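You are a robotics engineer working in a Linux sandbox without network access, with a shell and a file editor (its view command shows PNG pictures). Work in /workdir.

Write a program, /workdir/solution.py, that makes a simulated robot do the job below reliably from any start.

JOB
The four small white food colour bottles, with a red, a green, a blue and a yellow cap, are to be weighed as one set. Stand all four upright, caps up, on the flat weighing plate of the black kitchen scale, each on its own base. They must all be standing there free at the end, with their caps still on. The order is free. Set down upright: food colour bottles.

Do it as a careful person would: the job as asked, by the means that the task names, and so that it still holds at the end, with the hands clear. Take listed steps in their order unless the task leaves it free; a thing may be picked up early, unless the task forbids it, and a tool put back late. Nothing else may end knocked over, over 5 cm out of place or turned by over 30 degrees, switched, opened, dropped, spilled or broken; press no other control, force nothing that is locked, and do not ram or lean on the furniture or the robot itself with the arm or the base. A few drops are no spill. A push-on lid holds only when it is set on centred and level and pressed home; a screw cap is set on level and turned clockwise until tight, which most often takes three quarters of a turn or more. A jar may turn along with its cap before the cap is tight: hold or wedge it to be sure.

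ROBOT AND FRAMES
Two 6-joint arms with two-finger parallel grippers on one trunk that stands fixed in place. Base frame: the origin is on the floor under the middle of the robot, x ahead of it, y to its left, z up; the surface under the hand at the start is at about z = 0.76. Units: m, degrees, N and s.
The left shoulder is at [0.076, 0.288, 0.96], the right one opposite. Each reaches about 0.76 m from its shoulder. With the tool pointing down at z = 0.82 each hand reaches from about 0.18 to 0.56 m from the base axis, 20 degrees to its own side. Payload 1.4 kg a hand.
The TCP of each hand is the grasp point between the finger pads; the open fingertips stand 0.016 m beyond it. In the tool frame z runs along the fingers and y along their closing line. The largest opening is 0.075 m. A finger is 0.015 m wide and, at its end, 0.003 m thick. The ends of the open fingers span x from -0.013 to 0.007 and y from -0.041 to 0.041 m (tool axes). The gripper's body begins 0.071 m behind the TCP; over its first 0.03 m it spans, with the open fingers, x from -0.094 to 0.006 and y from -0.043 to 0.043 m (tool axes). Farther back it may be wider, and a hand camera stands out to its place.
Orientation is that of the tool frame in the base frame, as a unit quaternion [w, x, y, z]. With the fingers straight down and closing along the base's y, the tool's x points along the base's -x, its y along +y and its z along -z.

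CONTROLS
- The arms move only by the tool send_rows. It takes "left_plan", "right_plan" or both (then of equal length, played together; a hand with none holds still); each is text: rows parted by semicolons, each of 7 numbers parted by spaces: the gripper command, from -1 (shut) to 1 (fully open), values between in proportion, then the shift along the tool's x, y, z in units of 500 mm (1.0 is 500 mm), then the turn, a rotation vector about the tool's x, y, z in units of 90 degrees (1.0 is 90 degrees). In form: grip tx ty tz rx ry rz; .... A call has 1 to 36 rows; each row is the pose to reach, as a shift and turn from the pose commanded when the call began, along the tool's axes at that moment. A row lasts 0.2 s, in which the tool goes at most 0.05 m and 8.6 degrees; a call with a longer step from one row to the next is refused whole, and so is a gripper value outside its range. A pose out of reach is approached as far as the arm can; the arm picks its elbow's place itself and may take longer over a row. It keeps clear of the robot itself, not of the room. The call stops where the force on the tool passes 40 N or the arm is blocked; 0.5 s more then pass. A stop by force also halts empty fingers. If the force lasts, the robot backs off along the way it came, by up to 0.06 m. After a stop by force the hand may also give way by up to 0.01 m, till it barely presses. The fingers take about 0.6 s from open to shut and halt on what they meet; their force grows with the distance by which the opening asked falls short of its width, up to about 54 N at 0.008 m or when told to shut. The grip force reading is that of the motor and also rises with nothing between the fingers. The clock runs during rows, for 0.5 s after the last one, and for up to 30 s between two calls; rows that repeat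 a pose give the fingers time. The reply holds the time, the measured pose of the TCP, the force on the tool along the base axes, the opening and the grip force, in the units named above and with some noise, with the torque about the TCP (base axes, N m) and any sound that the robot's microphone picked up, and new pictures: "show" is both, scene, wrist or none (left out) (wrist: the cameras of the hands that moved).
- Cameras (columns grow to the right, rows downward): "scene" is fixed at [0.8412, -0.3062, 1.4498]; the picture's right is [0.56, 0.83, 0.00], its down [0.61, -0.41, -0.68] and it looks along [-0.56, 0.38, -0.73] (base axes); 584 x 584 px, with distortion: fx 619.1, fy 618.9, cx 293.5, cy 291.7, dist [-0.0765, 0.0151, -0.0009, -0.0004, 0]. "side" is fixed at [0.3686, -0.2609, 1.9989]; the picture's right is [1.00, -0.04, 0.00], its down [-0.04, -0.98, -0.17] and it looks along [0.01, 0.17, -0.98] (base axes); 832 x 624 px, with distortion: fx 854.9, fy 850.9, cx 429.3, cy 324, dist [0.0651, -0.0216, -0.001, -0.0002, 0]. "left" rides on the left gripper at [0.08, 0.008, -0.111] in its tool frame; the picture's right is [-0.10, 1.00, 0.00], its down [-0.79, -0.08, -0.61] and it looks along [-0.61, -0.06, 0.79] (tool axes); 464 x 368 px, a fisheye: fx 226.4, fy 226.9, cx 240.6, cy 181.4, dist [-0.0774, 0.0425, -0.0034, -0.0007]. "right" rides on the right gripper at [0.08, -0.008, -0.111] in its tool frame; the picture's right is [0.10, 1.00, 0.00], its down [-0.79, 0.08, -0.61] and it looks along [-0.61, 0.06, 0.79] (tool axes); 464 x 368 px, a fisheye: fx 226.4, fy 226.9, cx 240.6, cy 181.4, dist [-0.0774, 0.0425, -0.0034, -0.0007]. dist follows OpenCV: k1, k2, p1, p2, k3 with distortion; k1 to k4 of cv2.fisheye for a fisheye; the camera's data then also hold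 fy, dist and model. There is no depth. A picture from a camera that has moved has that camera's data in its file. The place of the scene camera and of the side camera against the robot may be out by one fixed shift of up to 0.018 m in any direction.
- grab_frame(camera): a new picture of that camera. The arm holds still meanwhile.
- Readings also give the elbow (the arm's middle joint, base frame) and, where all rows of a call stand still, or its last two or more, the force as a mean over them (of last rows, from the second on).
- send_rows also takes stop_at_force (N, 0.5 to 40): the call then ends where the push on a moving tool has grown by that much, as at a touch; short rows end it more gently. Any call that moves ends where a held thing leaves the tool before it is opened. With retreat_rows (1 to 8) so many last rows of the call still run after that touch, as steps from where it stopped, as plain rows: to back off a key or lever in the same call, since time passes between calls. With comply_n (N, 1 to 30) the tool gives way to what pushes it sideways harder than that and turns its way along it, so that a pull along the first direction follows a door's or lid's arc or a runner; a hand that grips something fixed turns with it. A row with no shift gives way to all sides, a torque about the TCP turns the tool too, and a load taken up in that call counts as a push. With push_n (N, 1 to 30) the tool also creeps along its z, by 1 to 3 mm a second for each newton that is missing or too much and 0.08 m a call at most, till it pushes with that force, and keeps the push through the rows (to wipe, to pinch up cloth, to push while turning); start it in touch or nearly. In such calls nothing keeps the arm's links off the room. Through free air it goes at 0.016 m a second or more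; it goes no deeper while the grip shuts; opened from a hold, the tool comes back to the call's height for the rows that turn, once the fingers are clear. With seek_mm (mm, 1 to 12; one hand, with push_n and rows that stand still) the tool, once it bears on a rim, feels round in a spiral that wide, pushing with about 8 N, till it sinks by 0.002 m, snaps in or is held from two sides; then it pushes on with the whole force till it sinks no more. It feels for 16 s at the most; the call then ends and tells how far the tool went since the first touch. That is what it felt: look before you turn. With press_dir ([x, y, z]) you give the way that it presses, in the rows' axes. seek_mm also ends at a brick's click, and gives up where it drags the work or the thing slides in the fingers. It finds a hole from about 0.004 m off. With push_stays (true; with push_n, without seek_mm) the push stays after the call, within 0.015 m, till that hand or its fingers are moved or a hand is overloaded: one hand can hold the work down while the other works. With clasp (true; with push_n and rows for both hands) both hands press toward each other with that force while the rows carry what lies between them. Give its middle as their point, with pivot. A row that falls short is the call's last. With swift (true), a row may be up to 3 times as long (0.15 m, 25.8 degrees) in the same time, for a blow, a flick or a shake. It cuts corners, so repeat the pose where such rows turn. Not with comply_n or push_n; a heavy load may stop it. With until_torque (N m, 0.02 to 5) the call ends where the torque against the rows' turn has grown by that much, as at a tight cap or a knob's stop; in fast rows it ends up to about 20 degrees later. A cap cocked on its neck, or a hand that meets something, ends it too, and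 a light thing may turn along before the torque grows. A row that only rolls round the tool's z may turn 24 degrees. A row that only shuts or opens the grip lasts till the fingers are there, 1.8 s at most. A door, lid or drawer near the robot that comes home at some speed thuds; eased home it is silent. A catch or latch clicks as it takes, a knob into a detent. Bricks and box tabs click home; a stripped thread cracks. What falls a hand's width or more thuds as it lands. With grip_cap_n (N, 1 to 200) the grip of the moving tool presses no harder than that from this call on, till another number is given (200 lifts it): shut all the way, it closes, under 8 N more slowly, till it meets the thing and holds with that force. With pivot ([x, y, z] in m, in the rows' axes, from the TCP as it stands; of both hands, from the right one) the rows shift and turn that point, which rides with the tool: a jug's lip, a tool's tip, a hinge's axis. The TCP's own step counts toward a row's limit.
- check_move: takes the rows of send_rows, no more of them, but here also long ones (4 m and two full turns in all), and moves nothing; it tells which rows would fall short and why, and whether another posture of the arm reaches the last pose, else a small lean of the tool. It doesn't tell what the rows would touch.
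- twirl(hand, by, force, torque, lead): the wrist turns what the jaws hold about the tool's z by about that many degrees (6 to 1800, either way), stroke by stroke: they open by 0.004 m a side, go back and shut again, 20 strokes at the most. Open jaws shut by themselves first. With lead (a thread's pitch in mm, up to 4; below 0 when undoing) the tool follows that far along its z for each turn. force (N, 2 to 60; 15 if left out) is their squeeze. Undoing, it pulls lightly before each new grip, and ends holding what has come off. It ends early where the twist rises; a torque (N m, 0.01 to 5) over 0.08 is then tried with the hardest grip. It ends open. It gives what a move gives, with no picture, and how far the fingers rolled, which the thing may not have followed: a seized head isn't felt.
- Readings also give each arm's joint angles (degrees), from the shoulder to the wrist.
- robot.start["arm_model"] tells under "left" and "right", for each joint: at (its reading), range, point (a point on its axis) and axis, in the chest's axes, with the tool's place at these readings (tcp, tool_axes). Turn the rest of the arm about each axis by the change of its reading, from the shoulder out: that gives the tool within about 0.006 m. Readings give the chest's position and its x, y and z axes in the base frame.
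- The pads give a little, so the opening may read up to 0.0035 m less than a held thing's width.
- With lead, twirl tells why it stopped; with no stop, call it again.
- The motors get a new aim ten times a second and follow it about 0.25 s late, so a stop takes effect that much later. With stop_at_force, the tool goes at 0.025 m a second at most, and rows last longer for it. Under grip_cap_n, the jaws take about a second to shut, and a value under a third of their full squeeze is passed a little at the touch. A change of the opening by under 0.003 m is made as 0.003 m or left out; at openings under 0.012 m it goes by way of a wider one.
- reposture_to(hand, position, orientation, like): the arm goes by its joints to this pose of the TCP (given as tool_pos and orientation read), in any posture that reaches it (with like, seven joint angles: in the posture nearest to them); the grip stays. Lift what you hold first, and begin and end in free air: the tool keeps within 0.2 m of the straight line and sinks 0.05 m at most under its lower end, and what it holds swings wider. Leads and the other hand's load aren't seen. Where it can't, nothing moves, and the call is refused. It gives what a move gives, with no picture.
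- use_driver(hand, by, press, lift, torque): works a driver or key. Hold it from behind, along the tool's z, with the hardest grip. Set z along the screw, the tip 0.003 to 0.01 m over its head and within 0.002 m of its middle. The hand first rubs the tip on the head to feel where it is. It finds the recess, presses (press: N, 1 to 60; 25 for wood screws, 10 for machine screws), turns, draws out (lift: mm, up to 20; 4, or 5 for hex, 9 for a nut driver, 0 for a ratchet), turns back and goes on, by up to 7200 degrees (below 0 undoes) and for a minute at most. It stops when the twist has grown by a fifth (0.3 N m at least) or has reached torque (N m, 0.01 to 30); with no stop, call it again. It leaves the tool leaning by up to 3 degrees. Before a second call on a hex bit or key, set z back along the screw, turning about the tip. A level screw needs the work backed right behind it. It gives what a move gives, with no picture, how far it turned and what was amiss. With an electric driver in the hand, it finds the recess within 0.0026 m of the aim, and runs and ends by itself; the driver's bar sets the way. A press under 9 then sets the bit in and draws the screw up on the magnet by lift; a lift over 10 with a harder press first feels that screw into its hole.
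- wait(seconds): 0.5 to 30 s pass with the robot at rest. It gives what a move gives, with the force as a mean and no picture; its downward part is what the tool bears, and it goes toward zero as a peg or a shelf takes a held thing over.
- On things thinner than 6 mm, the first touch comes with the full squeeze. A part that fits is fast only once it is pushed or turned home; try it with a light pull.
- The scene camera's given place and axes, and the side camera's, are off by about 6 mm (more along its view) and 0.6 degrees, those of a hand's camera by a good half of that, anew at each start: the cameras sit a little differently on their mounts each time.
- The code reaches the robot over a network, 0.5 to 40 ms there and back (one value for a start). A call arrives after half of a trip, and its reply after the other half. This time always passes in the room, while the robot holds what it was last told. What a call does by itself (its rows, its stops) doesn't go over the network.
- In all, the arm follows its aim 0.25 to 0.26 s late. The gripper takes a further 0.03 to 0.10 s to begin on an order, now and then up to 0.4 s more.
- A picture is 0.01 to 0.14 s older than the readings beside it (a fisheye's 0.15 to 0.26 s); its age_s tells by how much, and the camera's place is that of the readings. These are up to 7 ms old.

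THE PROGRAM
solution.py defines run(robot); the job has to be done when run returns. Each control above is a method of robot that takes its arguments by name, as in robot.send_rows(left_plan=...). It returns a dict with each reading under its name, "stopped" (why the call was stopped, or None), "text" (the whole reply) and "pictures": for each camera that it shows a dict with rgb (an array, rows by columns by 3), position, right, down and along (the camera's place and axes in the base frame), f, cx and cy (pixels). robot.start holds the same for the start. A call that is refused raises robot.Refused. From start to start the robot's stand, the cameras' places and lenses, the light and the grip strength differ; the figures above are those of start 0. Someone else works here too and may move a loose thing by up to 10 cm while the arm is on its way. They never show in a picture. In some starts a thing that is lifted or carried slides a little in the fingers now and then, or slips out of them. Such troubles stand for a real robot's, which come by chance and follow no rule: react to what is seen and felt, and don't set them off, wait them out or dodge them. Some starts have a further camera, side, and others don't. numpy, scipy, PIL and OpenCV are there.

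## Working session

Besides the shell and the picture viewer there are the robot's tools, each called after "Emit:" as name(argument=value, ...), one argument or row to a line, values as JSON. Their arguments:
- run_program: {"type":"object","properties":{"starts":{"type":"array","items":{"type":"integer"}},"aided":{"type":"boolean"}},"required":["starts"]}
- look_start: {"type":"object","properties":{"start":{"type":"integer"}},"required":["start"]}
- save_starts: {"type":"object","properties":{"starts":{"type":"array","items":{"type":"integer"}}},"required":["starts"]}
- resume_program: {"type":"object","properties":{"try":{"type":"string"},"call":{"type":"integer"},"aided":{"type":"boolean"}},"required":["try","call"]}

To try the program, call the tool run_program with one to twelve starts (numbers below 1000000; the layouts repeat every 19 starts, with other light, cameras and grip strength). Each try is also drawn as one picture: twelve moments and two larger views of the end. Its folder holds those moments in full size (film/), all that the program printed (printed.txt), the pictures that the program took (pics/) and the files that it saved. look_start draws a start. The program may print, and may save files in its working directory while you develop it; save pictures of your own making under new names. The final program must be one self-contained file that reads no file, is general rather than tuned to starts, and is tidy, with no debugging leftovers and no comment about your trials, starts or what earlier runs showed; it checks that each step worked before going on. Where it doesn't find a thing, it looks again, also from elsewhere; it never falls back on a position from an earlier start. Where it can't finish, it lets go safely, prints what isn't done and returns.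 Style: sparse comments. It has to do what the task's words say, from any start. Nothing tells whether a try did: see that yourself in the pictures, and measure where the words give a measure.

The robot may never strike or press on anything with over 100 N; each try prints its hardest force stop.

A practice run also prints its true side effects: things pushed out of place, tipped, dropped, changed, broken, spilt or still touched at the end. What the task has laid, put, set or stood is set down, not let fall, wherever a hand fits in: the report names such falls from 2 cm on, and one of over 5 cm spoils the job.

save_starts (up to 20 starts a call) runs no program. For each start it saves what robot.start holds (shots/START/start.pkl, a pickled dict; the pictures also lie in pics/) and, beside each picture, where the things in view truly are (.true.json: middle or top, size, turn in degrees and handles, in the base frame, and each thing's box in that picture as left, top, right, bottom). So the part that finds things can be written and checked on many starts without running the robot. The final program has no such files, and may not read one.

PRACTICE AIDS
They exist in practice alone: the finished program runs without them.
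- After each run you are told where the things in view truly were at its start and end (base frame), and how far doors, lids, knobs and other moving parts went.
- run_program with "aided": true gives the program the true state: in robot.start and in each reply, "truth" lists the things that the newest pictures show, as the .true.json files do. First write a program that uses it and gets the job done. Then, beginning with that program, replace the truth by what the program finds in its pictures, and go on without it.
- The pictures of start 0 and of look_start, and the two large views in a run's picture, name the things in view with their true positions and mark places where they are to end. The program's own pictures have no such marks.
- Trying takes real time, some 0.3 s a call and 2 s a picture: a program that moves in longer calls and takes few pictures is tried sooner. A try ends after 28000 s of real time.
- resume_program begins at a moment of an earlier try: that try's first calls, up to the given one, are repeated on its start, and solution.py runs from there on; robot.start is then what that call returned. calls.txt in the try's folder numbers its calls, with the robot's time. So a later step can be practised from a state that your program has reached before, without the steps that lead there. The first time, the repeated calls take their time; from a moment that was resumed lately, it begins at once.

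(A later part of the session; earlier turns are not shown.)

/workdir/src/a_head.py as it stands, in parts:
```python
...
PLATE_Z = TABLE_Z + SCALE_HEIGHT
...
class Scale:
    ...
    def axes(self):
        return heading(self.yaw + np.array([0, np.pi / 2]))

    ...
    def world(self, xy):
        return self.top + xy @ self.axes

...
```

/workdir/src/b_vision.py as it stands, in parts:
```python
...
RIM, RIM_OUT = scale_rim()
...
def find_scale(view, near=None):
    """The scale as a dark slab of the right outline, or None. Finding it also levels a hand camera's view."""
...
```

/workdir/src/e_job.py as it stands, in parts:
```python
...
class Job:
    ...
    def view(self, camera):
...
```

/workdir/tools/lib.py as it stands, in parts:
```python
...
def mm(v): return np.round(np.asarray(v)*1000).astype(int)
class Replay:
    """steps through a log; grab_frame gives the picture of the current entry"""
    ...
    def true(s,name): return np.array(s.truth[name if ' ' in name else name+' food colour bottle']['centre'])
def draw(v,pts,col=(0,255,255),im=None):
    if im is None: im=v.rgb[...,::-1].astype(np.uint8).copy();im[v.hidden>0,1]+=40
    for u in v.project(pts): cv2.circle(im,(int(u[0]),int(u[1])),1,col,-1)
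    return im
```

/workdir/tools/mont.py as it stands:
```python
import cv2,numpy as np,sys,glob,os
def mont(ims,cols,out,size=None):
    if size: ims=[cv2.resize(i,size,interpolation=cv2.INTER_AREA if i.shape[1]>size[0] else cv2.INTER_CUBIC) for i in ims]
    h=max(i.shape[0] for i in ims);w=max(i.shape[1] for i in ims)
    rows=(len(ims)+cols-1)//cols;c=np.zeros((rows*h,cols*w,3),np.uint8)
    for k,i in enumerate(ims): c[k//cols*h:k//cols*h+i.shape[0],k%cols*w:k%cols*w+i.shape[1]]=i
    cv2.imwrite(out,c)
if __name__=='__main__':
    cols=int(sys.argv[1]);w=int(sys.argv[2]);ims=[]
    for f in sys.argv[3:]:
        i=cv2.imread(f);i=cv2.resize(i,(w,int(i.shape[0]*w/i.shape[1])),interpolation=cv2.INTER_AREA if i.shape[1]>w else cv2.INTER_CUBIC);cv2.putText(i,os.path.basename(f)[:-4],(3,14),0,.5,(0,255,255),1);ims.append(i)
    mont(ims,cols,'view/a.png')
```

```bash
cd /workdir && cat src/e_job.py
```

```text
# ---------------------------------------------------------------- the job

ROUNDS = 24
EMPTY, FULL_GRIP = 0.008, (0.026, 0.038)  # finger openings: on nothing, and on a bottle's body
SEARCH_PLACES = np.array([(x, y, TABLE_Z) for y in (0, -0.3, 0.3) for x in (0.55, 0.3)])


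@dataclass
class Load:
    """A bottle in the fingers, in the tool's axes: as gripped, as the camera saw it then, and as it is now."""
    colour: str
    gripped: Bottle
    first_seen: Bottle
    held: Bottle
    loose: bool = False


def watch_pose(hand, point, height=0.2):
    """A pose from which the hand's camera overlooks the point."""
    base = hand.linkage.base
    outward = (point - base) * LEVEL
    radius = np.clip(norm(outward) - 0.1, 0.21, 0.41)
    return Pose(np.r_[base[:2], TABLE_Z + height] + radius * unit(outward), tool_axes(unit(outward), 0.05))


def rest_pose(hand):
    return Pose(hand.linkage.base + (0.18, 0.04 * np.sign(hand.linkage.base[1]), 0.06), tool_axes(heading(0.0), 0.45))


def look_pose(hand, grasp):
    return grasp.moved(LOOK_BACK * backing(grasp) + hand.offset)


def alike(first, second, distance, turn):
    return norm(first.p - second.p) < distance and norm(turn_between(first, second)) < turn


class Job:
    def __init__(self, robot):
        self.robot = robot
        self.hands = [Hand(robot, side) for side in ('left', 'right')]
        self.main = self.hands[1]
        self.table = Table(self.hands)
        self.fixed = [camera for camera in ('scene', 'side') if camera in robot.start['pictures']]
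        self.shifts = {}  # what brings a fixed camera into the main hand's frame
        self.plate_offset = np.zeros(3)
        self.seen = set()
        self.placed = set()
        self.searches, self.clearings = 3, 3

    # ------------------------------------------------------------ looking

    def view(self, camera):
        picture = self.robot.grab_frame(camera=camera)['pictures'][camera]
        owner = next((hand for hand in self.hands if hand.side == camera), None)
        if owner:
            view = View(picture, owner.pose.R @ owner.camera_shift, owner.pose.p)
        else:
            view = View(picture, self.shifts.get(camera, 0.0))
        for hand in self.hands:
            centres, radii = hand.spheres()
            if hand is owner:
                view.hide(centres[:GRIPPER_SPHERES], radii[:GRIPPER_SPHERES], 0.004)
            else:
                view.hide(centres, radii, 0.02)
        return view

    def nearest_hand(self, point):
        return min(self.hands, key=lambda hand: norm(point - hand.linkage.base))

    def viewpoints(self, places):
        """Take a hand's camera over each place in turn."""
        for place in places:
            hand = self.nearest_hand(place)
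            self.travel(hand, watch_pose(hand, place))
            yield self.view(hand.side)

    def locate_scale(self):
        for hand in self.hands:
            self.park(hand)
        for view in itertools.chain(map(self.view, self.fixed), self.viewpoints(SEARCH_PLACES)):
            self.table.scale = find_scale(view)
            if self.table.scale is not None:
                self.main = self.nearest_hand(self.table.scale.top)
                return True
        return False

    def spot_bottles(self, view, sightings):
        for colour in HUES.keys() - {hand.load.colour for hand in self.hands if hand.load}:
            for found in find_bottles(view, colour):
                bottle = self.table.in_sight(view, found)
                if view.tcp is not None:
                    bottle.score -= 0.1 + 2 * max(norm((bottle.middle - view.tcp)[:2]) - 0.25, 0)
                if bottle.score > (sightings[colour].score if colour in sightings else SURE_BOTTLE):
                    sightings[colour] = bottle

    def survey(self, hand_view=None, calibrate=False):
        """Bring the map up to date. With `calibrate`, the scale is known and corrects the cameras."""
        table, sightings = self.table, {}
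        views = [hand_view] if hand_view else []
        for view in views:
            self.spot_bottles(view, sightings)
        for camera in self.fixed:
            view = self.view(camera)
            scale = find_scale(view, table.scale)
            if scale and calibrate:
                self.shifts[camera] = self.shifts.get(camera, 0.0) + table.scale.top - scale.top
                view.eye += table.scale.top - scale.top
            elif scale and not scale.near(table.scale, 0.012 if camera in self.shifts else 0.045):
                table.scale = scale
            self.spot_bottles(view, sightings)
            views.append(view)
            sure = sum(bottle.score > 0.7 for bottle in sightings.values())
            if scale and sure + sum(hand.load is not None for hand in self.hands) == len(HUES):
                break
        table.bottles.update(sightings)
        self.seen.update(sightings)
        return views

    def take_stock(self):
        """Look down on the scale with the main hand, and hunt for any bottle that doesn't show."""
        hand, table = self.main, self.table
        for height in (0.2, 0.25):
            self.travel(hand, watch_pose(hand, table.scale.top, height))
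            view = self.view(hand.side)
            scale = find_scale(view, table.scale)
            if scale:
                table.scale = scale
                break
        self.seen = set()
        table.chart(self.survey(view, calibrate=scale is not None))
        missing = HUES.keys() - self.seen
        if missing:
            places = [table.bottles[colour].middle for colour in missing if colour in table.bottles]
            if self.searches:
                self.searches -= 1
                places += [*SEARCH_PLACES]
            for view in self.viewpoints(places):
                self.survey(view)
                if self.seen == HUES.keys():
                    break
        table.bottles = {colour: table.bottles[colour] for colour in HUES if colour in self.seen}

    def sight(self, hand, colour, within):
        """Find a bottle from close by, in the frame of the hand's own readings."""
        table = self.table
        known = table.bottles[colour]
        for found in find_bottles(self.view(hand.side), colour):
            bottle = found.squared()
            if bottle.score > SURE_BOTTLE and norm(bottle.middle - hand.offset - known.middle) < within:
                if bottle.near(known, 0.045):
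                    hand.offset = bottle.middle - known.middle
                table.bottles[colour] = table.rested(bottle.moved(-hand.offset))
                hand.offset = bottle.middle - table.bottles[colour].middle
                return True
        return False

    def align(self, hand, goal):
        """Measure the scale again from just over the goal, where the arm's errors are those that count."""
        view, scale = self.view(hand.side), self.table.scale
        for colour, bottle in self.table.bottles.items():
            bottle = hand.pose.carry(hand.load.held) if colour == hand.load.colour else bottle.moved(hand.offset)
            view.hide(*bottle.spheres(), 0.006)
        nudges = np.vstack([np.zeros(3), 0.012 * heading(np.arange(4) * np.pi / 2)])
        fit = max((refine_scale(view, Scale(scale.top + hand.offset + nudge, scale.yaw))[0] for nudge in nudges),
                  key=lambda each: each.score)
        offset = (fit.world(scale.local(goal.foot)) - goal.foot) * LEVEL
        if fit.score > SURE_SCALE and norm(offset - hand.offset * LEVEL) < 0.028:
            self.plate_offset = offset
            hand.offset = offset + hand.offset * UP

    # ------------------------------------------------------------ moving

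    def go(self, hand, goal, opening):
        hand.opening = opening
        for _ in range(2):
            if alike(hand.aim, goal, 0.003, 0.02) or hand.follow(self.table.route(hand, goal, opening)):
                return True
            hand.shift(0.03 * UP)
        return False

    def park(self, hand):
        self.go(hand, rest_pose(hand), OPEN)

    def travel(self, hand, goal, opening=OPEN):
        for other in self.hands:
            if other is not hand:
                self.park(other)
        return self.go(hand, goal, opening)

    def withdraw(self, hand):
        way = backing(hand.pose)
        if not hand.shift(0.06 * way):
            hand.shift(0.04 * UP)
        hand.shift(0.04 * way + 0.03 * UP, BRISK)

    # ------------------------------------------------------------ picking up

    def approach(self, transfer):
        """Come to a look from close by, following the bottle if it isn't where it was."""
        hand, colour = transfer.hand, transfer.colour
        for _ in range(4):
            if not self.travel(hand, look_pose(hand, transfer.grasp), transfer.opening):
                return None
            self.survey()
            sighted = self.sight(hand, colour, 0.16)
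            transfer = self.table.best_transfer(hand, colour, transfer.goals, like=transfer.grasp)
            if transfer.cost >= BLOCKED:
                return None
            if alike(hand.pose, look_pose(hand, transfer.grasp), 0.04, 0.2):
                return transfer if sighted else None
        return None

    def note_load(self, hand, colour, held):
        seen = find_held(self.view(hand.side), colour, hand.pose, held)
        if seen.score < SURE_HELD or not seen.near(held, 0.016):
            seen = held
        # The bottle is midway between the fingers, so any sideways offset in the picture is the camera's.
        hand.camera_shift = hand.camera_shift - seen.middle * ACROSS
        hand.load = Load(colour, held, seen.centred(), held)

    def pick(self, transfer):
        hand, colour, grasp = transfer.hand, transfer.colour, transfer.grasp
        way = backing(grasp)
        hand.opening = transfer.opening
        stations = [grasp.moved(distance * way + hand.offset) for distance in (0.8 * LOOK_BACK, NEAR_BACK)]
        if hand.follow(stations, STEADY) and self.sight(hand, colour, 0.022):
            bottle = self.table.bottles[colour].moved(hand.offset)
            poses = holds(transfer.held, bottle, hand.linkage.base)[0]
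            closest = poses[norm(turn_between(grasp, poses)).argmin()]
            if alike(closest, grasp, 0.06, 0.3) and hand.servo(closest):
                self.placed.discard(colour)
                hand.set_opening(0.0)
                if FULL_GRIP[0] < hand.width < FULL_GRIP[1]:
                    self.note_load(hand, colour, hand.pose.relative(bottle).centred())
                    return True
                hand.set_opening(transfer.opening)
        self.withdraw(hand)
        return False

    # ------------------------------------------------------------ carrying and setting down

    def load_is_firm(self, hand):
        """Check the grip by its width and in the picture. False if the bottle has shifted or gone."""
        load = hand.load
        if hand.width < EMPTY:
            hand.load = None
            return False
        seen = find_held(self.view(hand.side), load.colour, hand.pose, load.first_seen)
        on_body = hand.width > FULL_GRIP[0]
        held = load.held
        if seen.score > SURE_HELD:
            turn = np.cross(load.first_seen.axis, seen.axis) * ACROSS
            axis = Rotation.from_rotvec(turn * (norm(turn) > 0.15)).apply(load.gripped.axis)
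            band = load.gripped.at(BAND_TOP) + seen.at(BAND_TOP) - load.first_seen.at(BAND_TOP)
            held = Bottle(band - BAND_TOP * axis, axis).centred()
        elif not on_body:
            held = Bottle(-CAP_MID * held.axis, held.axis)
        if held.near(load.held, 0.006) and dot(held.axis, load.held.axis) > 0.99 and (on_body or load.loose):
            return True
        load.held, load.loose = held, not (on_body and held.near(load.gripped, 0.012))
        return False

    def choose_hold(self, hand, goals):
        """Where to set the load down: at one of the goals, or else on the nearest flat place."""
        table, load = self.table, hand.load
        hold = Hold()
        if goals and not load.loose:
            hold = table.best_hold(hand, load.colour, load.held, goals(), AJAR, hand.pose)
        if hold.cost >= BLOCKED:
            refuges = table.refuges(load.colour, hand.pose.carry(load.held).moved(-hand.offset))
            hold = table.best_hold(hand, load.colour, load.held, refuges, AJAR, hand.pose)
        return hold if hold.cost < BLOCKED else None

    def carry(self, hand, hold):
        """Bring the load over its goal. False if the grip or the scene has changed on the way."""
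        table, load = self.table, hand.load
        if load.loose and norm((hold.pose.p + hand.offset - hand.pose.p) * LEVEL) < 0.012:
            return True
        on_plate = table.scale.plate_margin(hold.goal) > 0
        if on_plate and not load.loose:
            hand.offset = self.plate_offset + hand.offset * UP
        hover = hold.pose.moved((CARRY_Z - hold.goal.lowest) * UP)
        path = trace([hand.aim, *table.route(hand, hover.moved(hand.offset), hand.width, load.colour, load.held)], STEADY)
        for leg in np.array_split(np.arange(len(path.p)), len(path.p) // 9 + 1):
            moved = hand.play(path[leg])
            if not (self.load_is_firm(hand) and moved):
                return False
        if not load.loose:
            scale = table.scale
            self.survey()
            if table.scale is not scale or table.bottle_gap(*hold.goal.spheres(), load.colour) < 0.005:
                return False
            if on_plate:
                self.align(hand, hold.goal)
        return hand.servo(hover.moved(hand.offset), axes=LEVEL)

    def set_down(self, hand, pose):
        """Lower the load until it stands, which should be at about this pose; let go and draw back."""
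        touched = hand.lower_to(pose)
        load, hand.load = hand.load, None
        if hand.width < EMPTY:
            return self.recover(hand, load.colour)
        self.table.bottles[load.colour] = self.table.rested(hand.pose.carry(load.held).moved(-hand.offset))
        if touched:
            self.placed.add(load.colour)
        hand.set_opening(AJAR)
        self.withdraw(hand)

    def deliver(self, hand, goals=None):
        colour = hand.load.colour
        for attempt in range(8):
            if hand.load is None:
                break
            hold = self.choose_hold(hand, goals if attempt < 6 else None)
            if hold is None:
                break
            if self.carry(hand, hold):
                return self.set_down(hand, hold.pose.moved(hand.offset))
        if hand.load is None:
            return self.recover(hand, colour)
        bottle = hand.pose.carry(hand.load.held).moved(-hand.offset)
        self.set_down(hand, hand.pose.moved((self.table.scale.level(bottle.middle) - bottle.lowest) * UP))

    def recover(self, hand, colour):
        """Leave a bottle that has slipped out straight upward, before the fingers open."""
        hand.load = None
        self.table.bottles[colour] = self.table.rested(Bottle(hand.pose.p - hand.offset, UP))
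        hand.shift(0.08 * UP)

    def transfer(self, transfer):
        transfer = self.approach(transfer)
        if transfer and self.pick(transfer):
            hand, colour = transfer.hand, transfer.colour
            bottle = self.table.bottles[colour]
            hand.servo(hand.pose.moved((CARRY_Z - bottle.lowest) * UP), tolerance=0.008, axes=UP)
            self.load_is_firm(hand)
            if hand.load is None:
                self.recover(hand, colour)
            else:
                self.deliver(hand, transfer.goals)

    # ------------------------------------------------------------ deciding

    def stands(self, colour):
        bottle = self.table.bottles.get(colour)
        return bottle is not None and bottle.upright and self.table.scale.plate_margin(bottle) > 0

    def pending(self):
        return [colour for colour in self.table.bottles if not (self.stands(colour) and colour in self.placed)]

    def options(self, colour):
        """Ways to get a bottle on, with their handicaps: to the plate, or first to a handier place."""
        table, main = self.table, self.main
        bottle = table.bottles[colour]
        if bottle.upright:
            yield 0, main, functools.partial(table.slots, main, colour)
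        if not (bottle.upright and (self.stands(colour) or table.handy(main, bottle.foot))):
            for hand in self.hands:
                yield 3 + 0.3 * (hand is not main), hand, functools.partial(table.spots, main, colour)
        if not bottle.upright:
            for hand in self.hands:
                yield 5.5, hand, functools.partial(table.spots, main, colour, lying=True)

    def plan(self, colour):
        best = Transfer()
        for handicap, hand, goals in self.options(colour):
            if handicap < best.cost:
                transfer = self.table.best_transfer(hand, colour, goals)
                transfer.cost += handicap
                best = min(best, transfer, key=lambda each: each.cost)
        return best

    def make_room(self, colour):
        """A transfer that takes the nearest neighbour of a hemmed-in bottle out of the way."""
        bottles = self.table.bottles
        gaps = {other: norm(bottles[other].middle - bottles[colour].middle) for other in bottles if other != colour}
        for other in sorted(gaps, key=gaps.get):
            if gaps[other] < 0.12 and bottles[other].upright and self.clearings and not self.stands(colour):
                transfer = self.table.best_transfer(self.main, other, functools.partial(self.table.spots, self.main, other))
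                if transfer.cost < BLOCKED:
                    self.clearings -= 1
                    return transfer
        return None

    def next_transfer(self):
        """Fallen bottles come first, then those on the scale, then the rest from the farthest on."""
        def urgency(colour):
            bottle = self.table.bottles[colour]
            return bottle.upright, self.table.scale.edge_distance(bottle.foot) > 0, -bottle.foot[0]

        best = Transfer()
        for colour in sorted(self.pending(), key=urgency):
            transfer = self.plan(colour)
            if transfer.cost < 10:
                return transfer
            if not self.table.bottles[colour].upright and (clearing := self.make_room(colour)):
                return clearing
            best = min(best, transfer, key=lambda each: each.cost)
        if best.cost < BLOCKED:
            return best
        return next(filter(None, map(self.make_room, self.pending())), None)

    def work(self):
        if not self.locate_scale():
            return
        self.take_stock()
        for _ in range(ROUNDS):
            transfer = self.next_transfer()
            if transfer is None:
                self.park(self.main)
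                self.survey()
                transfer = self.next_transfer()
                if transfer is None:
                    return
            self.transfer(transfer)
            self.take_stock()

    def finish(self):
        for hand in self.hands:
            if hand.load:
                self.deliver(hand)
            self.park(hand)


def run(robot):
    job = Job(robot)
    for step in (job.work, job.finish):
        try:
            step()
        except robot.Refused as refusal:
            print(f'A move was refused: {refusal}')
    undone = [colour for colour in HUES if not job.stands(colour)]
    if job.table.scale is None:
        print('Not done: the kitchen scale was not found.')
    elif undone:
        print(f'Not done: not standing on the weighing plate: {", ".join(undone)}.')
    else:
        print('Done: all four bottles stand on the weighing plate.')
```

```bash
cd /workdir && cat tools/tail.py tools/lib.py tools/rep.py build.sh; cat runs/008_start7/debug.txt | cut -c1-200
```

```text
# ======== DEBUG TAIL
import pickle, time
np.set_printoptions(precision=1, suppress=True, linewidth=250)
_LOG, _OUT, _T, _S = [], [], {}, {'n': 0, 'clock': 0.0}
def _say(*a): _OUT.append(f"{_S['n']:3d} {_S['clock']:5.1f} " + ' '.join(str(x) for x in a))
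def _mm(v): return np.round(np.asarray(v) * 1000).astype(int)
def _tb(c): return _T.get(c + ' food colour bottle')
def _bs(b): return f"{_mm(b.at(.041))}{'' if b.upright else 'L%d' % np.degrees(bearing(b.axis))}"
class _Tap:
    def __init__(s, robot): s.r = robot; s.start = robot.start; s.Refused = robot.Refused; s.note('start', {}, robot.start)
    def note(s, name, kw, r):
        _S['clock'] = r.get('clock', _S['clock'])
        _LOG.append((_S['n'], name, kw, {**r, 'pictures': {k: {a: b for a, b in p.items() if a != 'rgb'} for k, p in r.get('pictures', {}).items()}}))
        held = [h.load.colour for h in _S['job'].hands if h.load] if 'job' in _S else []
        for t in r.get('truth', []):
            if 'centre' not in t or t['name'] == 'lid': continue
            v = np.r_[t['centre'], t.get('tilt', 0) / 1000]; n = t['name']
            if n in _T and np.abs(v - _T[n]).max() > 0.006 and n.split()[0] not in held: _say('  !! MOVED', n.split()[0:2], _mm(_T[n]), '->', _mm(v))
            _T[n] = v
        if r.get('stopped') or 'short by' in r.get('text', ''): _say('  !! STOP', r.get('stopped'), [l for l in r['text'].split('\n') if 'short by' in l])
    def __getattr__(s, name):
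        def call(**kw):
            r = getattr(s.r, name)(**kw); _S['n'] += 1; s.note(name, kw, r); return r
        return call
def _wrap(cls, name, after):
    f = getattr(cls, name)
    def g(self, *a, **k):
        t0 = time.process_time(); r = f(self, *a, **k); _S['dt'] = time.process_time() - t0
        try: after(self, r, *a, **k)
        except Exception as e: _say('dbg error', name, repr(e))
        return r
    setattr(cls, name, g)
def _err(c, b): return _mm(b.at(.041) - _tb(c)[:3]) if _tb(c) is not None else _mm(b.at(.041))
def _stock(j, r, *a, **k):
    t = j.table; sc = _T.get('kitchen scale', np.zeros(4))
    _say('stock scale', _mm(t.scale.top - sc[:3])[:2], f'{np.degrees(t.scale.yaw):.0f} s{t.scale.score:.2f}', {c: _mm(s)[:2].tolist() for c, s in j.shifts.items()},
         ' '.join(f"{c[0]}{_err(c, b)[:2]}{'' if b.upright else 'L'}s{b.score:.2f}" + (f'm{t.scale.plate_margin(b)*1000:.0f}' if t.scale.plate_margin(b) > -.04 else '') for c, b in t.bottles.items()))
def _desc(h): return f't{np.degrees(np.arctan2(-h.axis[0], -h.axis[2])):.0f} h{-h.foot @ h.axis * 1000:.0f}'
def _tr(j, r, *a, **k): _say('plan', r and f"{r.colour} {r.hand.side} {r.cost:.2f} {_desc(r.held)} w{r.opening} {r.goals.func.__name__}{r.goals.keywords or ''} {_bs(j.table.bottles[r.colour])}", f"{_S['dt']:.1f}s")
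def _sight(j, r, h, c, w): _say(' sight', r, c, 'offset', _mm(h.offset), 'err', _err(c, j.table.bottles[c].moved(h.offset)), _bs(j.table.bottles[c]), f's{j.table.bottles[c].score:.2f}')
def _inhand(h):
    l = h.load
    return f"{_desc(l.held)} err{_err(l.colour, h.pose.carry(l.held))} true z/tilt {_mm(_tb(l.colour)[2:]) if _tb(l.colour) is not None else ''} w{h.width} loose={l.loose} fit{_S.get('fit')}" if l else f'none w{h.width}'
_fh = find_held
def find_held(*a):
    r = _fh(*a); _S['fit'] = f'({_desc(r)} y{r.middle[1]*1000:.0f} s{r.score:.2f})'; return r
_wrap(Job, 'take_stock', _stock); _wrap(Job, 'next_transfer', _tr); _wrap(Job, 'approach', _tr); _wrap(Job, 'sight', _sight)
_wrap(Job, 'pick', lambda j, r, t: _say(' pick', r, _inhand(t.hand)))
_wrap(Job, 'load_is_firm', lambda j, r, h: _say(' firm', r, _inhand(h)))
_wrap(Job, 'choose_hold', lambda j, r, h, g: _say(' hold', r and f'{r.cost:.2f} {_bs(r.goal)}'))
_wrap(Table, 'route', lambda t, r, h, g, o, c=None, held=None: (len(r) > 2 or norm(r[0].p - (h.aim.p + g.p) / 2) > .01) and _say(' route', [_mm(s.p).tolist() for s in [h.aim] + r]))
def _touch(h, r, d):
    z = [(x[3][h.side + '_tool_pos'][2]) for x in _LOG[-12:] if h.side + '_tool_pos' in x[3]][-8:]
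    _say(' touch', r, 'off', _mm(h.pose.p - d.p), 'dz', np.diff(z) * 1000, _inhand(h))
_wrap(Hand, 'lower_to', _touch)
def _sd(j, r, h, z):
    sc = _T.get('kitchen scale')
    if sc is not None: _say(' down', {c[0]: _mm(_tb(c) - sc - [.018, 0, 0, 0])[[0, 1, 3]].tolist() for c in j.placed if _tb(c) is not None})
_wrap(Job, 'set_down', _sd)
_wrap(Job, 'align', lambda j, r, h, g: _say(' align', _mm(h.offset)))
_init = Job.__init__
def _i(self, robot): _init(self, robot); _S['job'] = self
Job.__init__ = _i
_run = run
def run(robot):
    try:
        tap = _Tap(robot)
        if 'prelude' in globals(): prelude(tap)
        _run(tap)
    finally:
        open('debug.txt', 'w').write('\n'.join(_OUT) + '\n'); pickle.dump(_LOG, open('log.pkl', 'wb'))
import sys,time,types,pickle,glob;sys.path.insert(0,'tools')
exec(''.join(open(f'src/{f}.py').read() for f in('a_head','b_vision','c_arm','d_plan','e_job')))
from mont import mont
np.set_printoptions(precision=1,suppress=True,linewidth=200)
def mm(v): return np.round(np.asarray(v)*1000).astype(int)
class Replay:
    """steps through a log; grab_frame gives the picture of the current entry"""
    def __init__(s,run):
        s.dir=glob.glob(f'runs/{run}*')[0];log=pickle.load(open(s.dir+'/log.pkl','rb'))
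        s.log=log if len(log[0])==4 else [(i,t,{},r) for i,(t,r) in enumerate(log)]
        s.files=dict(zip([i for i,e in enumerate(s.log) if e[1]=='grab_frame'],sorted((f for f in glob.glob(s.dir+'/pics/*.png') if '/000_' not in f),key=lambda f:int(f.split('/')[-1].split('_')[0]))))
        s.start=s.log[0][3];s.job=Job(s);s.truth={}
    def __iter__(s):
        for s.i,(s.n,s.name,s.kw,s.r) in enumerate(s.log):
            if 'right_tool_pos' in s.r:
                for h in s.job.hands: h.read(s.r);h.aim=h.pose
            s.truth.update({t['name']:t for t in s.r.get('truth',[]) if 'centre' in t})
            s.cam=next(iter(s.r.get('pictures',{})),None) if 'right_tool_pos' not in s.r else None
            yield s
    def grab_frame(s,camera):
        p=dict(s.r['pictures'][camera])
        if 'rgb' not in p: p['rgb']=cv2.imread(s.files[s.i])[...,::-1]
        return {'pictures':{camera:p}}
    def true(s,name): return np.array(s.truth[name if ' ' in name else name+' food colour bottle']['centre'])
def draw(v,pts,col=(0,255,255),im=None):
    if im is None: im=v.rgb[...,::-1].astype(np.uint8).copy();im[v.hidden>0,1]+=40
    for u in v.project(pts): cv2.circle(im,(int(u[0]),int(u[1])),1,col,-1)
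    return im
import sys,glob,re
# short report of the debug logs of a batch
for d in sorted(glob.glob(f'runs/{sys.argv[1]}*'),key=lambda d:int(d.split('start')[-1])):
    try: L=open(d+'/debug.txt').read().split('\n')
    except Exception: print(d,'no debug');continue
    downs=[l for l in L if ' down ' in l];picks=sum(' pick ' in l for l in L)
    print(d[5:],'t',L[-2].split()[1],'picks',picks,downs[-1].split('down')[1] if downs else '', 'touch dz',[re.search(r'off \[(.*?)\]',l).group(1).split()[2] for l in L if ' touch ' in l])
    for l in L:
        if 'MOVED' in l:
            a,b=[list(map(int,x.split())) for x in re.findall(r'\[([-\d ]+)\]',l)]
            if max(abs(x-y) for x,y in zip(a,b))<13: continue
        if any(k in l for k in('!!','False t','False n','sight False','pick False','touch False','hold None','dbg error','spots',' route ')): print('     ',l[:200])
#!/bin/bash
# usage: build.sh [extra tail files]
cd /workdir; cat src/a_head.py src/b_vision.py src/c_arm.py src/d_plan.py src/e_job.py "$@" > solution.py; python3 -c "exec(open('solution.py').read())" && wc -l solution.py
  6   7.2 stock scale [4 8] 4 s0.93 {'scene': [6, 12]} r[6 4]s1.00 g[4 4]s0.97 b[3 5]s0.87 y[3 6]s0.84
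  6   7.2 plan yellow right 0.00 t18 h33 w0.075 slots [ 533 -114  801] 0.1s
 10  11.5  sight True yellow offset [5 8 6] err [ 9 14  6] [ 533 -114  801] s0.80
 10  11.5 plan yellow right 0.00 t18 h33 w0.075 slots [ 533 -114  801] 1.4s
 12  14.8  sight True yellow offset [1 4 7] err [ 4 11  7] [ 533 -114  801] s0.91
 15  19.9  pick True t18 h30 err[4 9 6] true z/tilt [802   0] w0.0303 loose=False fit(t18 h31 y1 s0.85)
 18  22.8  firm True t18 h30 err[4 9 8] true z/tilt [838   1] w0.0303 loose=False fit(t19 h32 y0 s0.94)
 18  22.8  hold 0.06 [ 409 -234  819]
 20  24.7  firm True t18 h30 err[5 6 7] true z/tilt [842   1] w0.0303 loose=False fit(t18 h31 y0 s0.86)
 22  26.6  firm True t18 h30 err[6 3 7] true z/tilt [840   1] w0.0303 loose=False fit(t19 h31 y1 s0.89)
 24  26.6  align [-3 -9  7]
 34  37.2  touch True off [ 2 -1 -1] dz [-2.2 -3.7 -4.2 -4.1 -1.7 -0.5  0.4] t18 h30 err[5 3 5] true z/tilt [820   1] w0.0303 loose=False fit(t19 h31 y1 s0.89)
 37  41.7  down {'y': [35, -36, 0]}
 40  43.6 stock scale [ 27 -10] 6 s0.77 {'scene': [29, -8]} r[ 29 -16]s1.00 g[ 27 -16]s0.97 b[ 26 -15]s0.87 y[ 28 -13]s0.99m13
 40  43.6 plan blue right 0.04 t27 h33 w0.075 slots [556 -25 801] 0.0s
 44  47.8  sight True blue offset [-22  29  11] err [ 4 14 11] [556 -25 801] s0.82
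 48  50.0  sight True blue offset [-20  31  11] err [ 6 16 11] [556 -25 801] s0.86
 48  50.0 plan blue right 0.04 t27 h33 w0.075 slots [556 -25 801] 2.1s
 50  53.0  sight True blue offset [-25  28  12] err [ 1 12 12] [556 -25 801] s0.93
 53  57.9  pick True t27 h29 err[ 1 11 12] true z/tilt [801   0] w0.0311 loose=False fit(t26 h31 y0 s1.00)
 56  61.0  firm True t27 h29 err[ 1 11 13] true z/tilt [838   2] w0.0311 loose=False fit(t26 h31 y0 s1.00)
 56  61.0  hold 0.24 [ 426 -180  819]
 58  63.3  firm True t27 h29 err[ 2  8 12] true z/tilt [844   1] w0.0311 loose=False fit(t26 h31 y0 s1.00)
 60  65.6  firm True t27 h29 err[ 3  5 11] true z/tilt [842   1] w0.0311 loose=False fit(t26 h31 y0 s1.00)
 63  65.6  align [-20   8  12]
 73  76.6  touch True off [ 6  4 -1] dz [-3.8 -4.3 -4.8 -3.9 -1.1  0.1  0.4] t27 h29 err[ 2  6 10] true z/tilt [820   1] w0.0311 loose=False fit(t26 h31 y0 s1.00)
 76  81.1  down {'b': [43, 37, 0], 'y': [35, -36, 0]}
 79  83.0 stock scale [29  5] 3 s0.76 {'scene': [30, 7]} r[30 -1]s1.00 g[28 -1]s0.99 b[29  1]s1.00m8 y[30  2]s0.98m16
 79  83.0 plan green right 0.00 t18 h33 w0.075 slots [418  29 801] 0.1s
 83  86.9  sight True green offset [-26  22   6] err [ 2 21  6] [418  29 801] s0.82
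 83  86.9 plan green right 0.00 t18 h33 w0.075 slots [418  29 801] 1.2s
 85  90.0  sight True green offset [-30  18   8] err [-2 17  8] [418  29 801] s0.83
 88  94.8  pick True t19 h29 err[-2 17  8] true z/tilt [801   0] w0.0303 loose=False fit(t18 h30 y0 s0.75)
 91  97.6  firm True t19 h29 err[-1 17  8] true z/tilt [837   2] w0.0303 loose=False fit(t18 h30 y-0 s0.81)
 91  97.6  hold 0.23 [ 364 -241  819]
 93 100.2  firm True t19 h29 err[ 2 12  7] true z/tilt [845   1] w0.0303 loose=False fit(t18 h30 y-0 s0.74)
 95 102.7  firm True t19 h29 err[6 5 7] true z/tilt [843   2] w0.0303 loose=False fit(t18 h30 y0 s0.76)
 97 102.7  align [-27  -2   8]
106 112.5  touch True off [ 3  0 -2] dz [-4.2 -4.2 -4.1 -3.6 -2.5 -0.4  0.1] t19 h29 err[5 5 6] true z/tilt [820   1] w0.0303 loose=False fit(t18 h30 y0 s0.76)
109 116.9  down {'b': [43, 37, 0], 'y': [35, -36, 0], 'g': [-34, -37, 0]}
112 118.5 stock scale [3 6] 3 s0.82 {'scene': [5, 7]} r[ 5 -1]s1.00 g[5 3]s1.00m18 b[5 1]s1.00m8 y[5 2]s0.98m14
112 118.5 plan red right 0.23 t18 h33 w0.075 slots [265 -11 801] 0.2s
115 122.2  sight True red offset [-9 28 10] err [-4 27 10] [265 -11 801] s0.92
115 122.2 plan red right 0.23 t18 h33 w0.075 slots [265 -11 801] 0.7s
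117 125.0  sight True red offset [-10  21   8] err [-4 20  8] [265 -11 801] s0.89
120 129.9  pick True t19 h31 err[-4 19  8] true z/tilt [801   0] w0.0308 loose=False fit(t18 h33 y-0 s0.97)
123 132.8  firm True t19 h31 err[-5 19  8] true z/tilt [842   1] w0.0308 loose=False fit(t18 h33 y0 s1.00)
123 132.8  hold 0.26 [ 334 -170  819]
125 135.0  firm True t19 h31 err[ 0 17  7] true z/tilt [847   1] w0.0308 loose=False fit(t18 h33 y0 s0.96)
127 137.1  firm True t19 h31 err[ 4 12  7] true z/tilt [846   2] w0.0308 loose=False fit(t18 h33 y-0 s0.93)
129 137.1  align [-27  -2   8]
138 147.3  touch True off [ 1  3 -1] dz [-3.6 -5.1 -3.5 -4.3 -2.1 -0.5  0.3] t19 h31 err[ 3 13  6] true z/tilt [820   2] w0.0308 loose=False fit(t18 h33 y-0 s0.93)
141 151.7  down {'b': [43, 37, 0], 'y': [35, -36, 0], 'g': [-34, -37, 0], 'r': [-64, 27, 0]}
144 154.1 stock scale [ 27 -11] 6 s0.85 {'scene': [29, -10]} r[ 29 -15]s1.00m-5 g[ 29 -14]s1.00m18 b[ 28 -16]s1.00m6 y[ 29 -15]s0.97m12
144 154.1 plan red right 0.57 t27 h33 w0.075 slots [ 333 -198  819] 0.3s
147 158.2  sight True red offset [-30  28  10] err [ 0 13 10] [ 333 -198  819] s0.89
147 158.2 plan red right 0.57 t27 h33 w0.075 slots [ 333 -198  819] 0.9s
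149 160.9  sight True red offset [-32  26   9] err [-3 11  9] [ 333 -198  819] s1.00
152 165.7  pick True t27 h31 err[-3  9  8] true z/tilt [820   1] w0.0304 loose=False fit(t29 h32 y-0 s1.00)
154 167.2  firm True t27 h31 err[-3  9  8] true z/tilt [842   2] w0.0304 loose=False fit(t30 h33 y0 s1.00)
154 167.2  hold 0.46 [ 356 -188  819]
156 168.5  firm True t27 h31 err[-1  7  8] true z/tilt [845   1] w0.0304 loose=False fit(t29 h32 y-0 s1.00)
159 168.5  align [-22  21   9]
167 178.1  touch True off [6 1 0] dz [-10.7  -3.5  -3.2  -3.7  -4.   -0.2   0.3] t27 h31 err[-3  8  9] true z/tilt [819   0] w0.0304 loose=False fit(t29 h32 y-0 s1.00)
170 182.5  down {'b': [43, 37, 0], 'y': [35, -36, 0], 'g': [-34, -37, 0], 'r': [-25, 36, 0]}
173 184.5 stock scale [4 2] 3 s0.82 {'scene': [6, 3]} r[ 5 -3]s1.00m25 g[ 6 -1]s1.00m18 b[ 5 -3]s1.00m8 y[ 5 -2]s0.98m14
173 184.5 plan None 0.0s
175 187.6 plan None 0.0s
```

```bash
cd /workdir && for d in runs/008*; do echo $d; grep -E "stock|align" $d/debug.txt | cut -c1-70 | awk '{$1="";$2="";printf "%s |",$0}'; echo; done
cat > tools/ts1.py <<'E'
from lib import *
R=Replay(sys.argv[1]);ims=[];want=[int(a) for a in sys.argv[2:]]
prev=None
for s in R:
    if s.n in want and s.cam=='right':
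        v=s.job.view('right');sc=Scale(np.r_[s.true('kitchen scale')[:2],PLATE_Z],np.radians(3))
        v2=s.job.view('right')
        f=find_scale(v2,sc)
        print(s.n,mm(f.top-sc.top),np.degrees(f.yaw),f.score,np.degrees(Rotation.from_matrix(v2.axes.T@v.axes).as_rotvec()),mm(v2.eye-v.eye))
        im=draw(v2,f.world(RIM));cv2.imwrite(f'view/s{s.n}.png',im);ims.append(f'view/s{s.n}.png')
import os;os.system('python3 tools/mont.py 2 700 '+' '.join(ims))
E
PYTHONPATH=tools python3 tools/ts1.py 008_start7 5 39 78 111
```

```text
runs/008_start0
  stock scale [ 4 -12] -1 s0.97 {'scene': [-1, -20]} r[ 8 -1 |  align [-6 13 6] |  stock scale [ 3 -8] -1 s0.93 {'scene': [-2, -16]} r[ 7 -11] |  align [-10 9 7] |  stock scale [ 4 -12] -1 s0.89 {'scene': [-1, -20]} r[ 7 -1 |  align [-8 4 9] |  stock scale [ 5 -13] -1 s0.84 {'scene': [0, -21]} r[ 8 -16 |  align [-8 7 10] |  stock scale [ 4 -13] -1 s0.85 {'scene': [-1, -21]} r[ 7 -1 |
runs/008_start1
  stock scale [6 6] 1 s0.94 {'scene': [4, 20]} r[7 1]s0.99 g[7 |  align [-3 -3 5] |  stock scale [5 6] 1 s0.89 {'scene': [3, 19]} r[6 0]s0.98 g[6 |  align [-3 -2 15] |  stock scale [ 26 -11] 4 s0.88 {'scene': [24, 2]} r[ 27 -17]s |  stock scale [5 1] 1 s0.82 {'scene': [3, 14]} r[ 5 -5]s0.99 g |  align [-1 4 8] |  stock scale [24 -7] 3 s0.87 {'scene': [21, 3]} r[ 24 -15]s0. |  align [-18 18 7] |  stock scale [ 24 -14] 2 s0.86 {'scene': [21, -4]} r[ 26 -21] |
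runs/008_start3
  stock scale [ 4 -8] -2 s0.97 {'scene': [19, -25]} r[ 6 -11] |  align [-1 13 0] |  stock scale [ 5 -6] -3 s0.89 {'scene': [21, -28]} r[ 8 -14] |  align [-6 14 0] |  stock scale [ 5 -11] -3 s0.83 {'scene': [20, -33]} r[ 7 -2 |  align [-5 8 1] |  stock scale [ 6 -10] -3 s0.83 {'scene': [21, -32]} r[ 8 -1 |  align [-9 8 0] |  stock scale [ 5 -14] -3 s0.82 {'scene': [21, -37]} r[ 8 -2 |
runs/008_start7
  stock scale [4 8] 4 s0.93 {'scene': [6, 12]} r[6 4]s1.00 g[4 |  align [-3 -9 7] |  stock scale [ 27 -10] 6 s0.77 {'scene': [29, -8]} r[ 29 -16] |  align [-20 8 12] |  stock scale [29 5] 3 s0.76 {'scene': [30, 7]} r[30 -1]s1.00 |  align [-27 -2 8] |  stock scale [3 6] 3 s0.82 {'scene': [5, 7]} r[ 5 -1]s1.00 g[ |  align [-27 -2 8] |  stock scale [ 27 -11] 6 s0.85 {'scene': [29, -10]} r[ 29 -15 |  align [-22 21 9] |  stock scale [4 2] 3 s0.82 {'scene': [6, 3]} r[ 5 -3]s1.00m25 |
runs/008_start8
  stock scale [16 -1] -3 s0.92 {'scene': [15, -5]} r[17 1]s1. |  align [-5 11 5] |  stock scale [15 2] -3 s0.88 {'scene': [13, -2]} r[16 4]s1. |  align [-3 7 10] |  stock scale [14 3] -3 s0.87 {'scene': [13, -9]} r[15 -4]s1. |  align [-3 7 7] |  stock scale [14 -1] -3 s0.80 {'scene': [12, -13]} r[15 -8]s1 |  align [-2 16 6] |  stock scale [14 -2] -3 s0.77 {'scene': [13, -5]} r[16 1]s1. |
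runs/008_start9
  stock scale [ 8 -5] -2 s0.94 {'scene': [22, -8]} r[11 -9]s1. |  align [-2 10 2] |  stock scale [ 9 -5] -2 s0.88 {'scene': [21, -12]} r[ 10 -13] |  align [-6 12 1] |  stock scale [ 9 -6] -2 s0.81 {'scene': [25, -13]} r[ 14 -14] |  align [-7 6 2] |  stock scale [ 8 -5] -2 s0.83 {'scene': [24, -12]} r[ 13 -13] |  align [-8 6 -1] |  stock scale [ 8 -8] -2 s0.77 {'scene': [25, -15]} r[ 14 -15] |Traceback (most recent call last):
  File "/workdir/tools/ts1.py", line 1, in <module>
    from lib import *
  File "/workdir/tools/lib.py", line 2, in <module>
    exec(''.join(open(f'src/{f}.py').read() for f in('a_head','b_vision','c_arm','d_plan','e_job')))
    ~~~~^^^^^^^^^^^^^^^^^^^^^^^^^^^^^^^^^^^^^^^^^^^^^^^^^^^^^^^^^^^^^^^^^^^^^^^^^^^^^^^^^^^^^^^^^^^^
  File "<string>", line 6, in <module>
ModuleNotFoundError: No module named 'cv2'
```

```bash
cd /workdir && python3 tools/ts1.py 008_start7 5 39 78 111
```

```text
5 [4 8 0] 3.8000609254772018 0.9256198347107438 [-2.5  1.4  0. ] [ 3  5 -5]
39 [ 3 11  0] 3.607300952754062 0.8760330578512396 [-1.7  1.5  0. ] [ 3  3 -7]
78 [28  8  0] 2.850895415908579 0.7846153846153846 [-0.9 -6.4  0. ] [-12   2 -21]
111 [3 7 0] 3.4529588236543955 0.8225806451612904 [-2.4  1.9 -0. ] [ 4  5 -4]
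```

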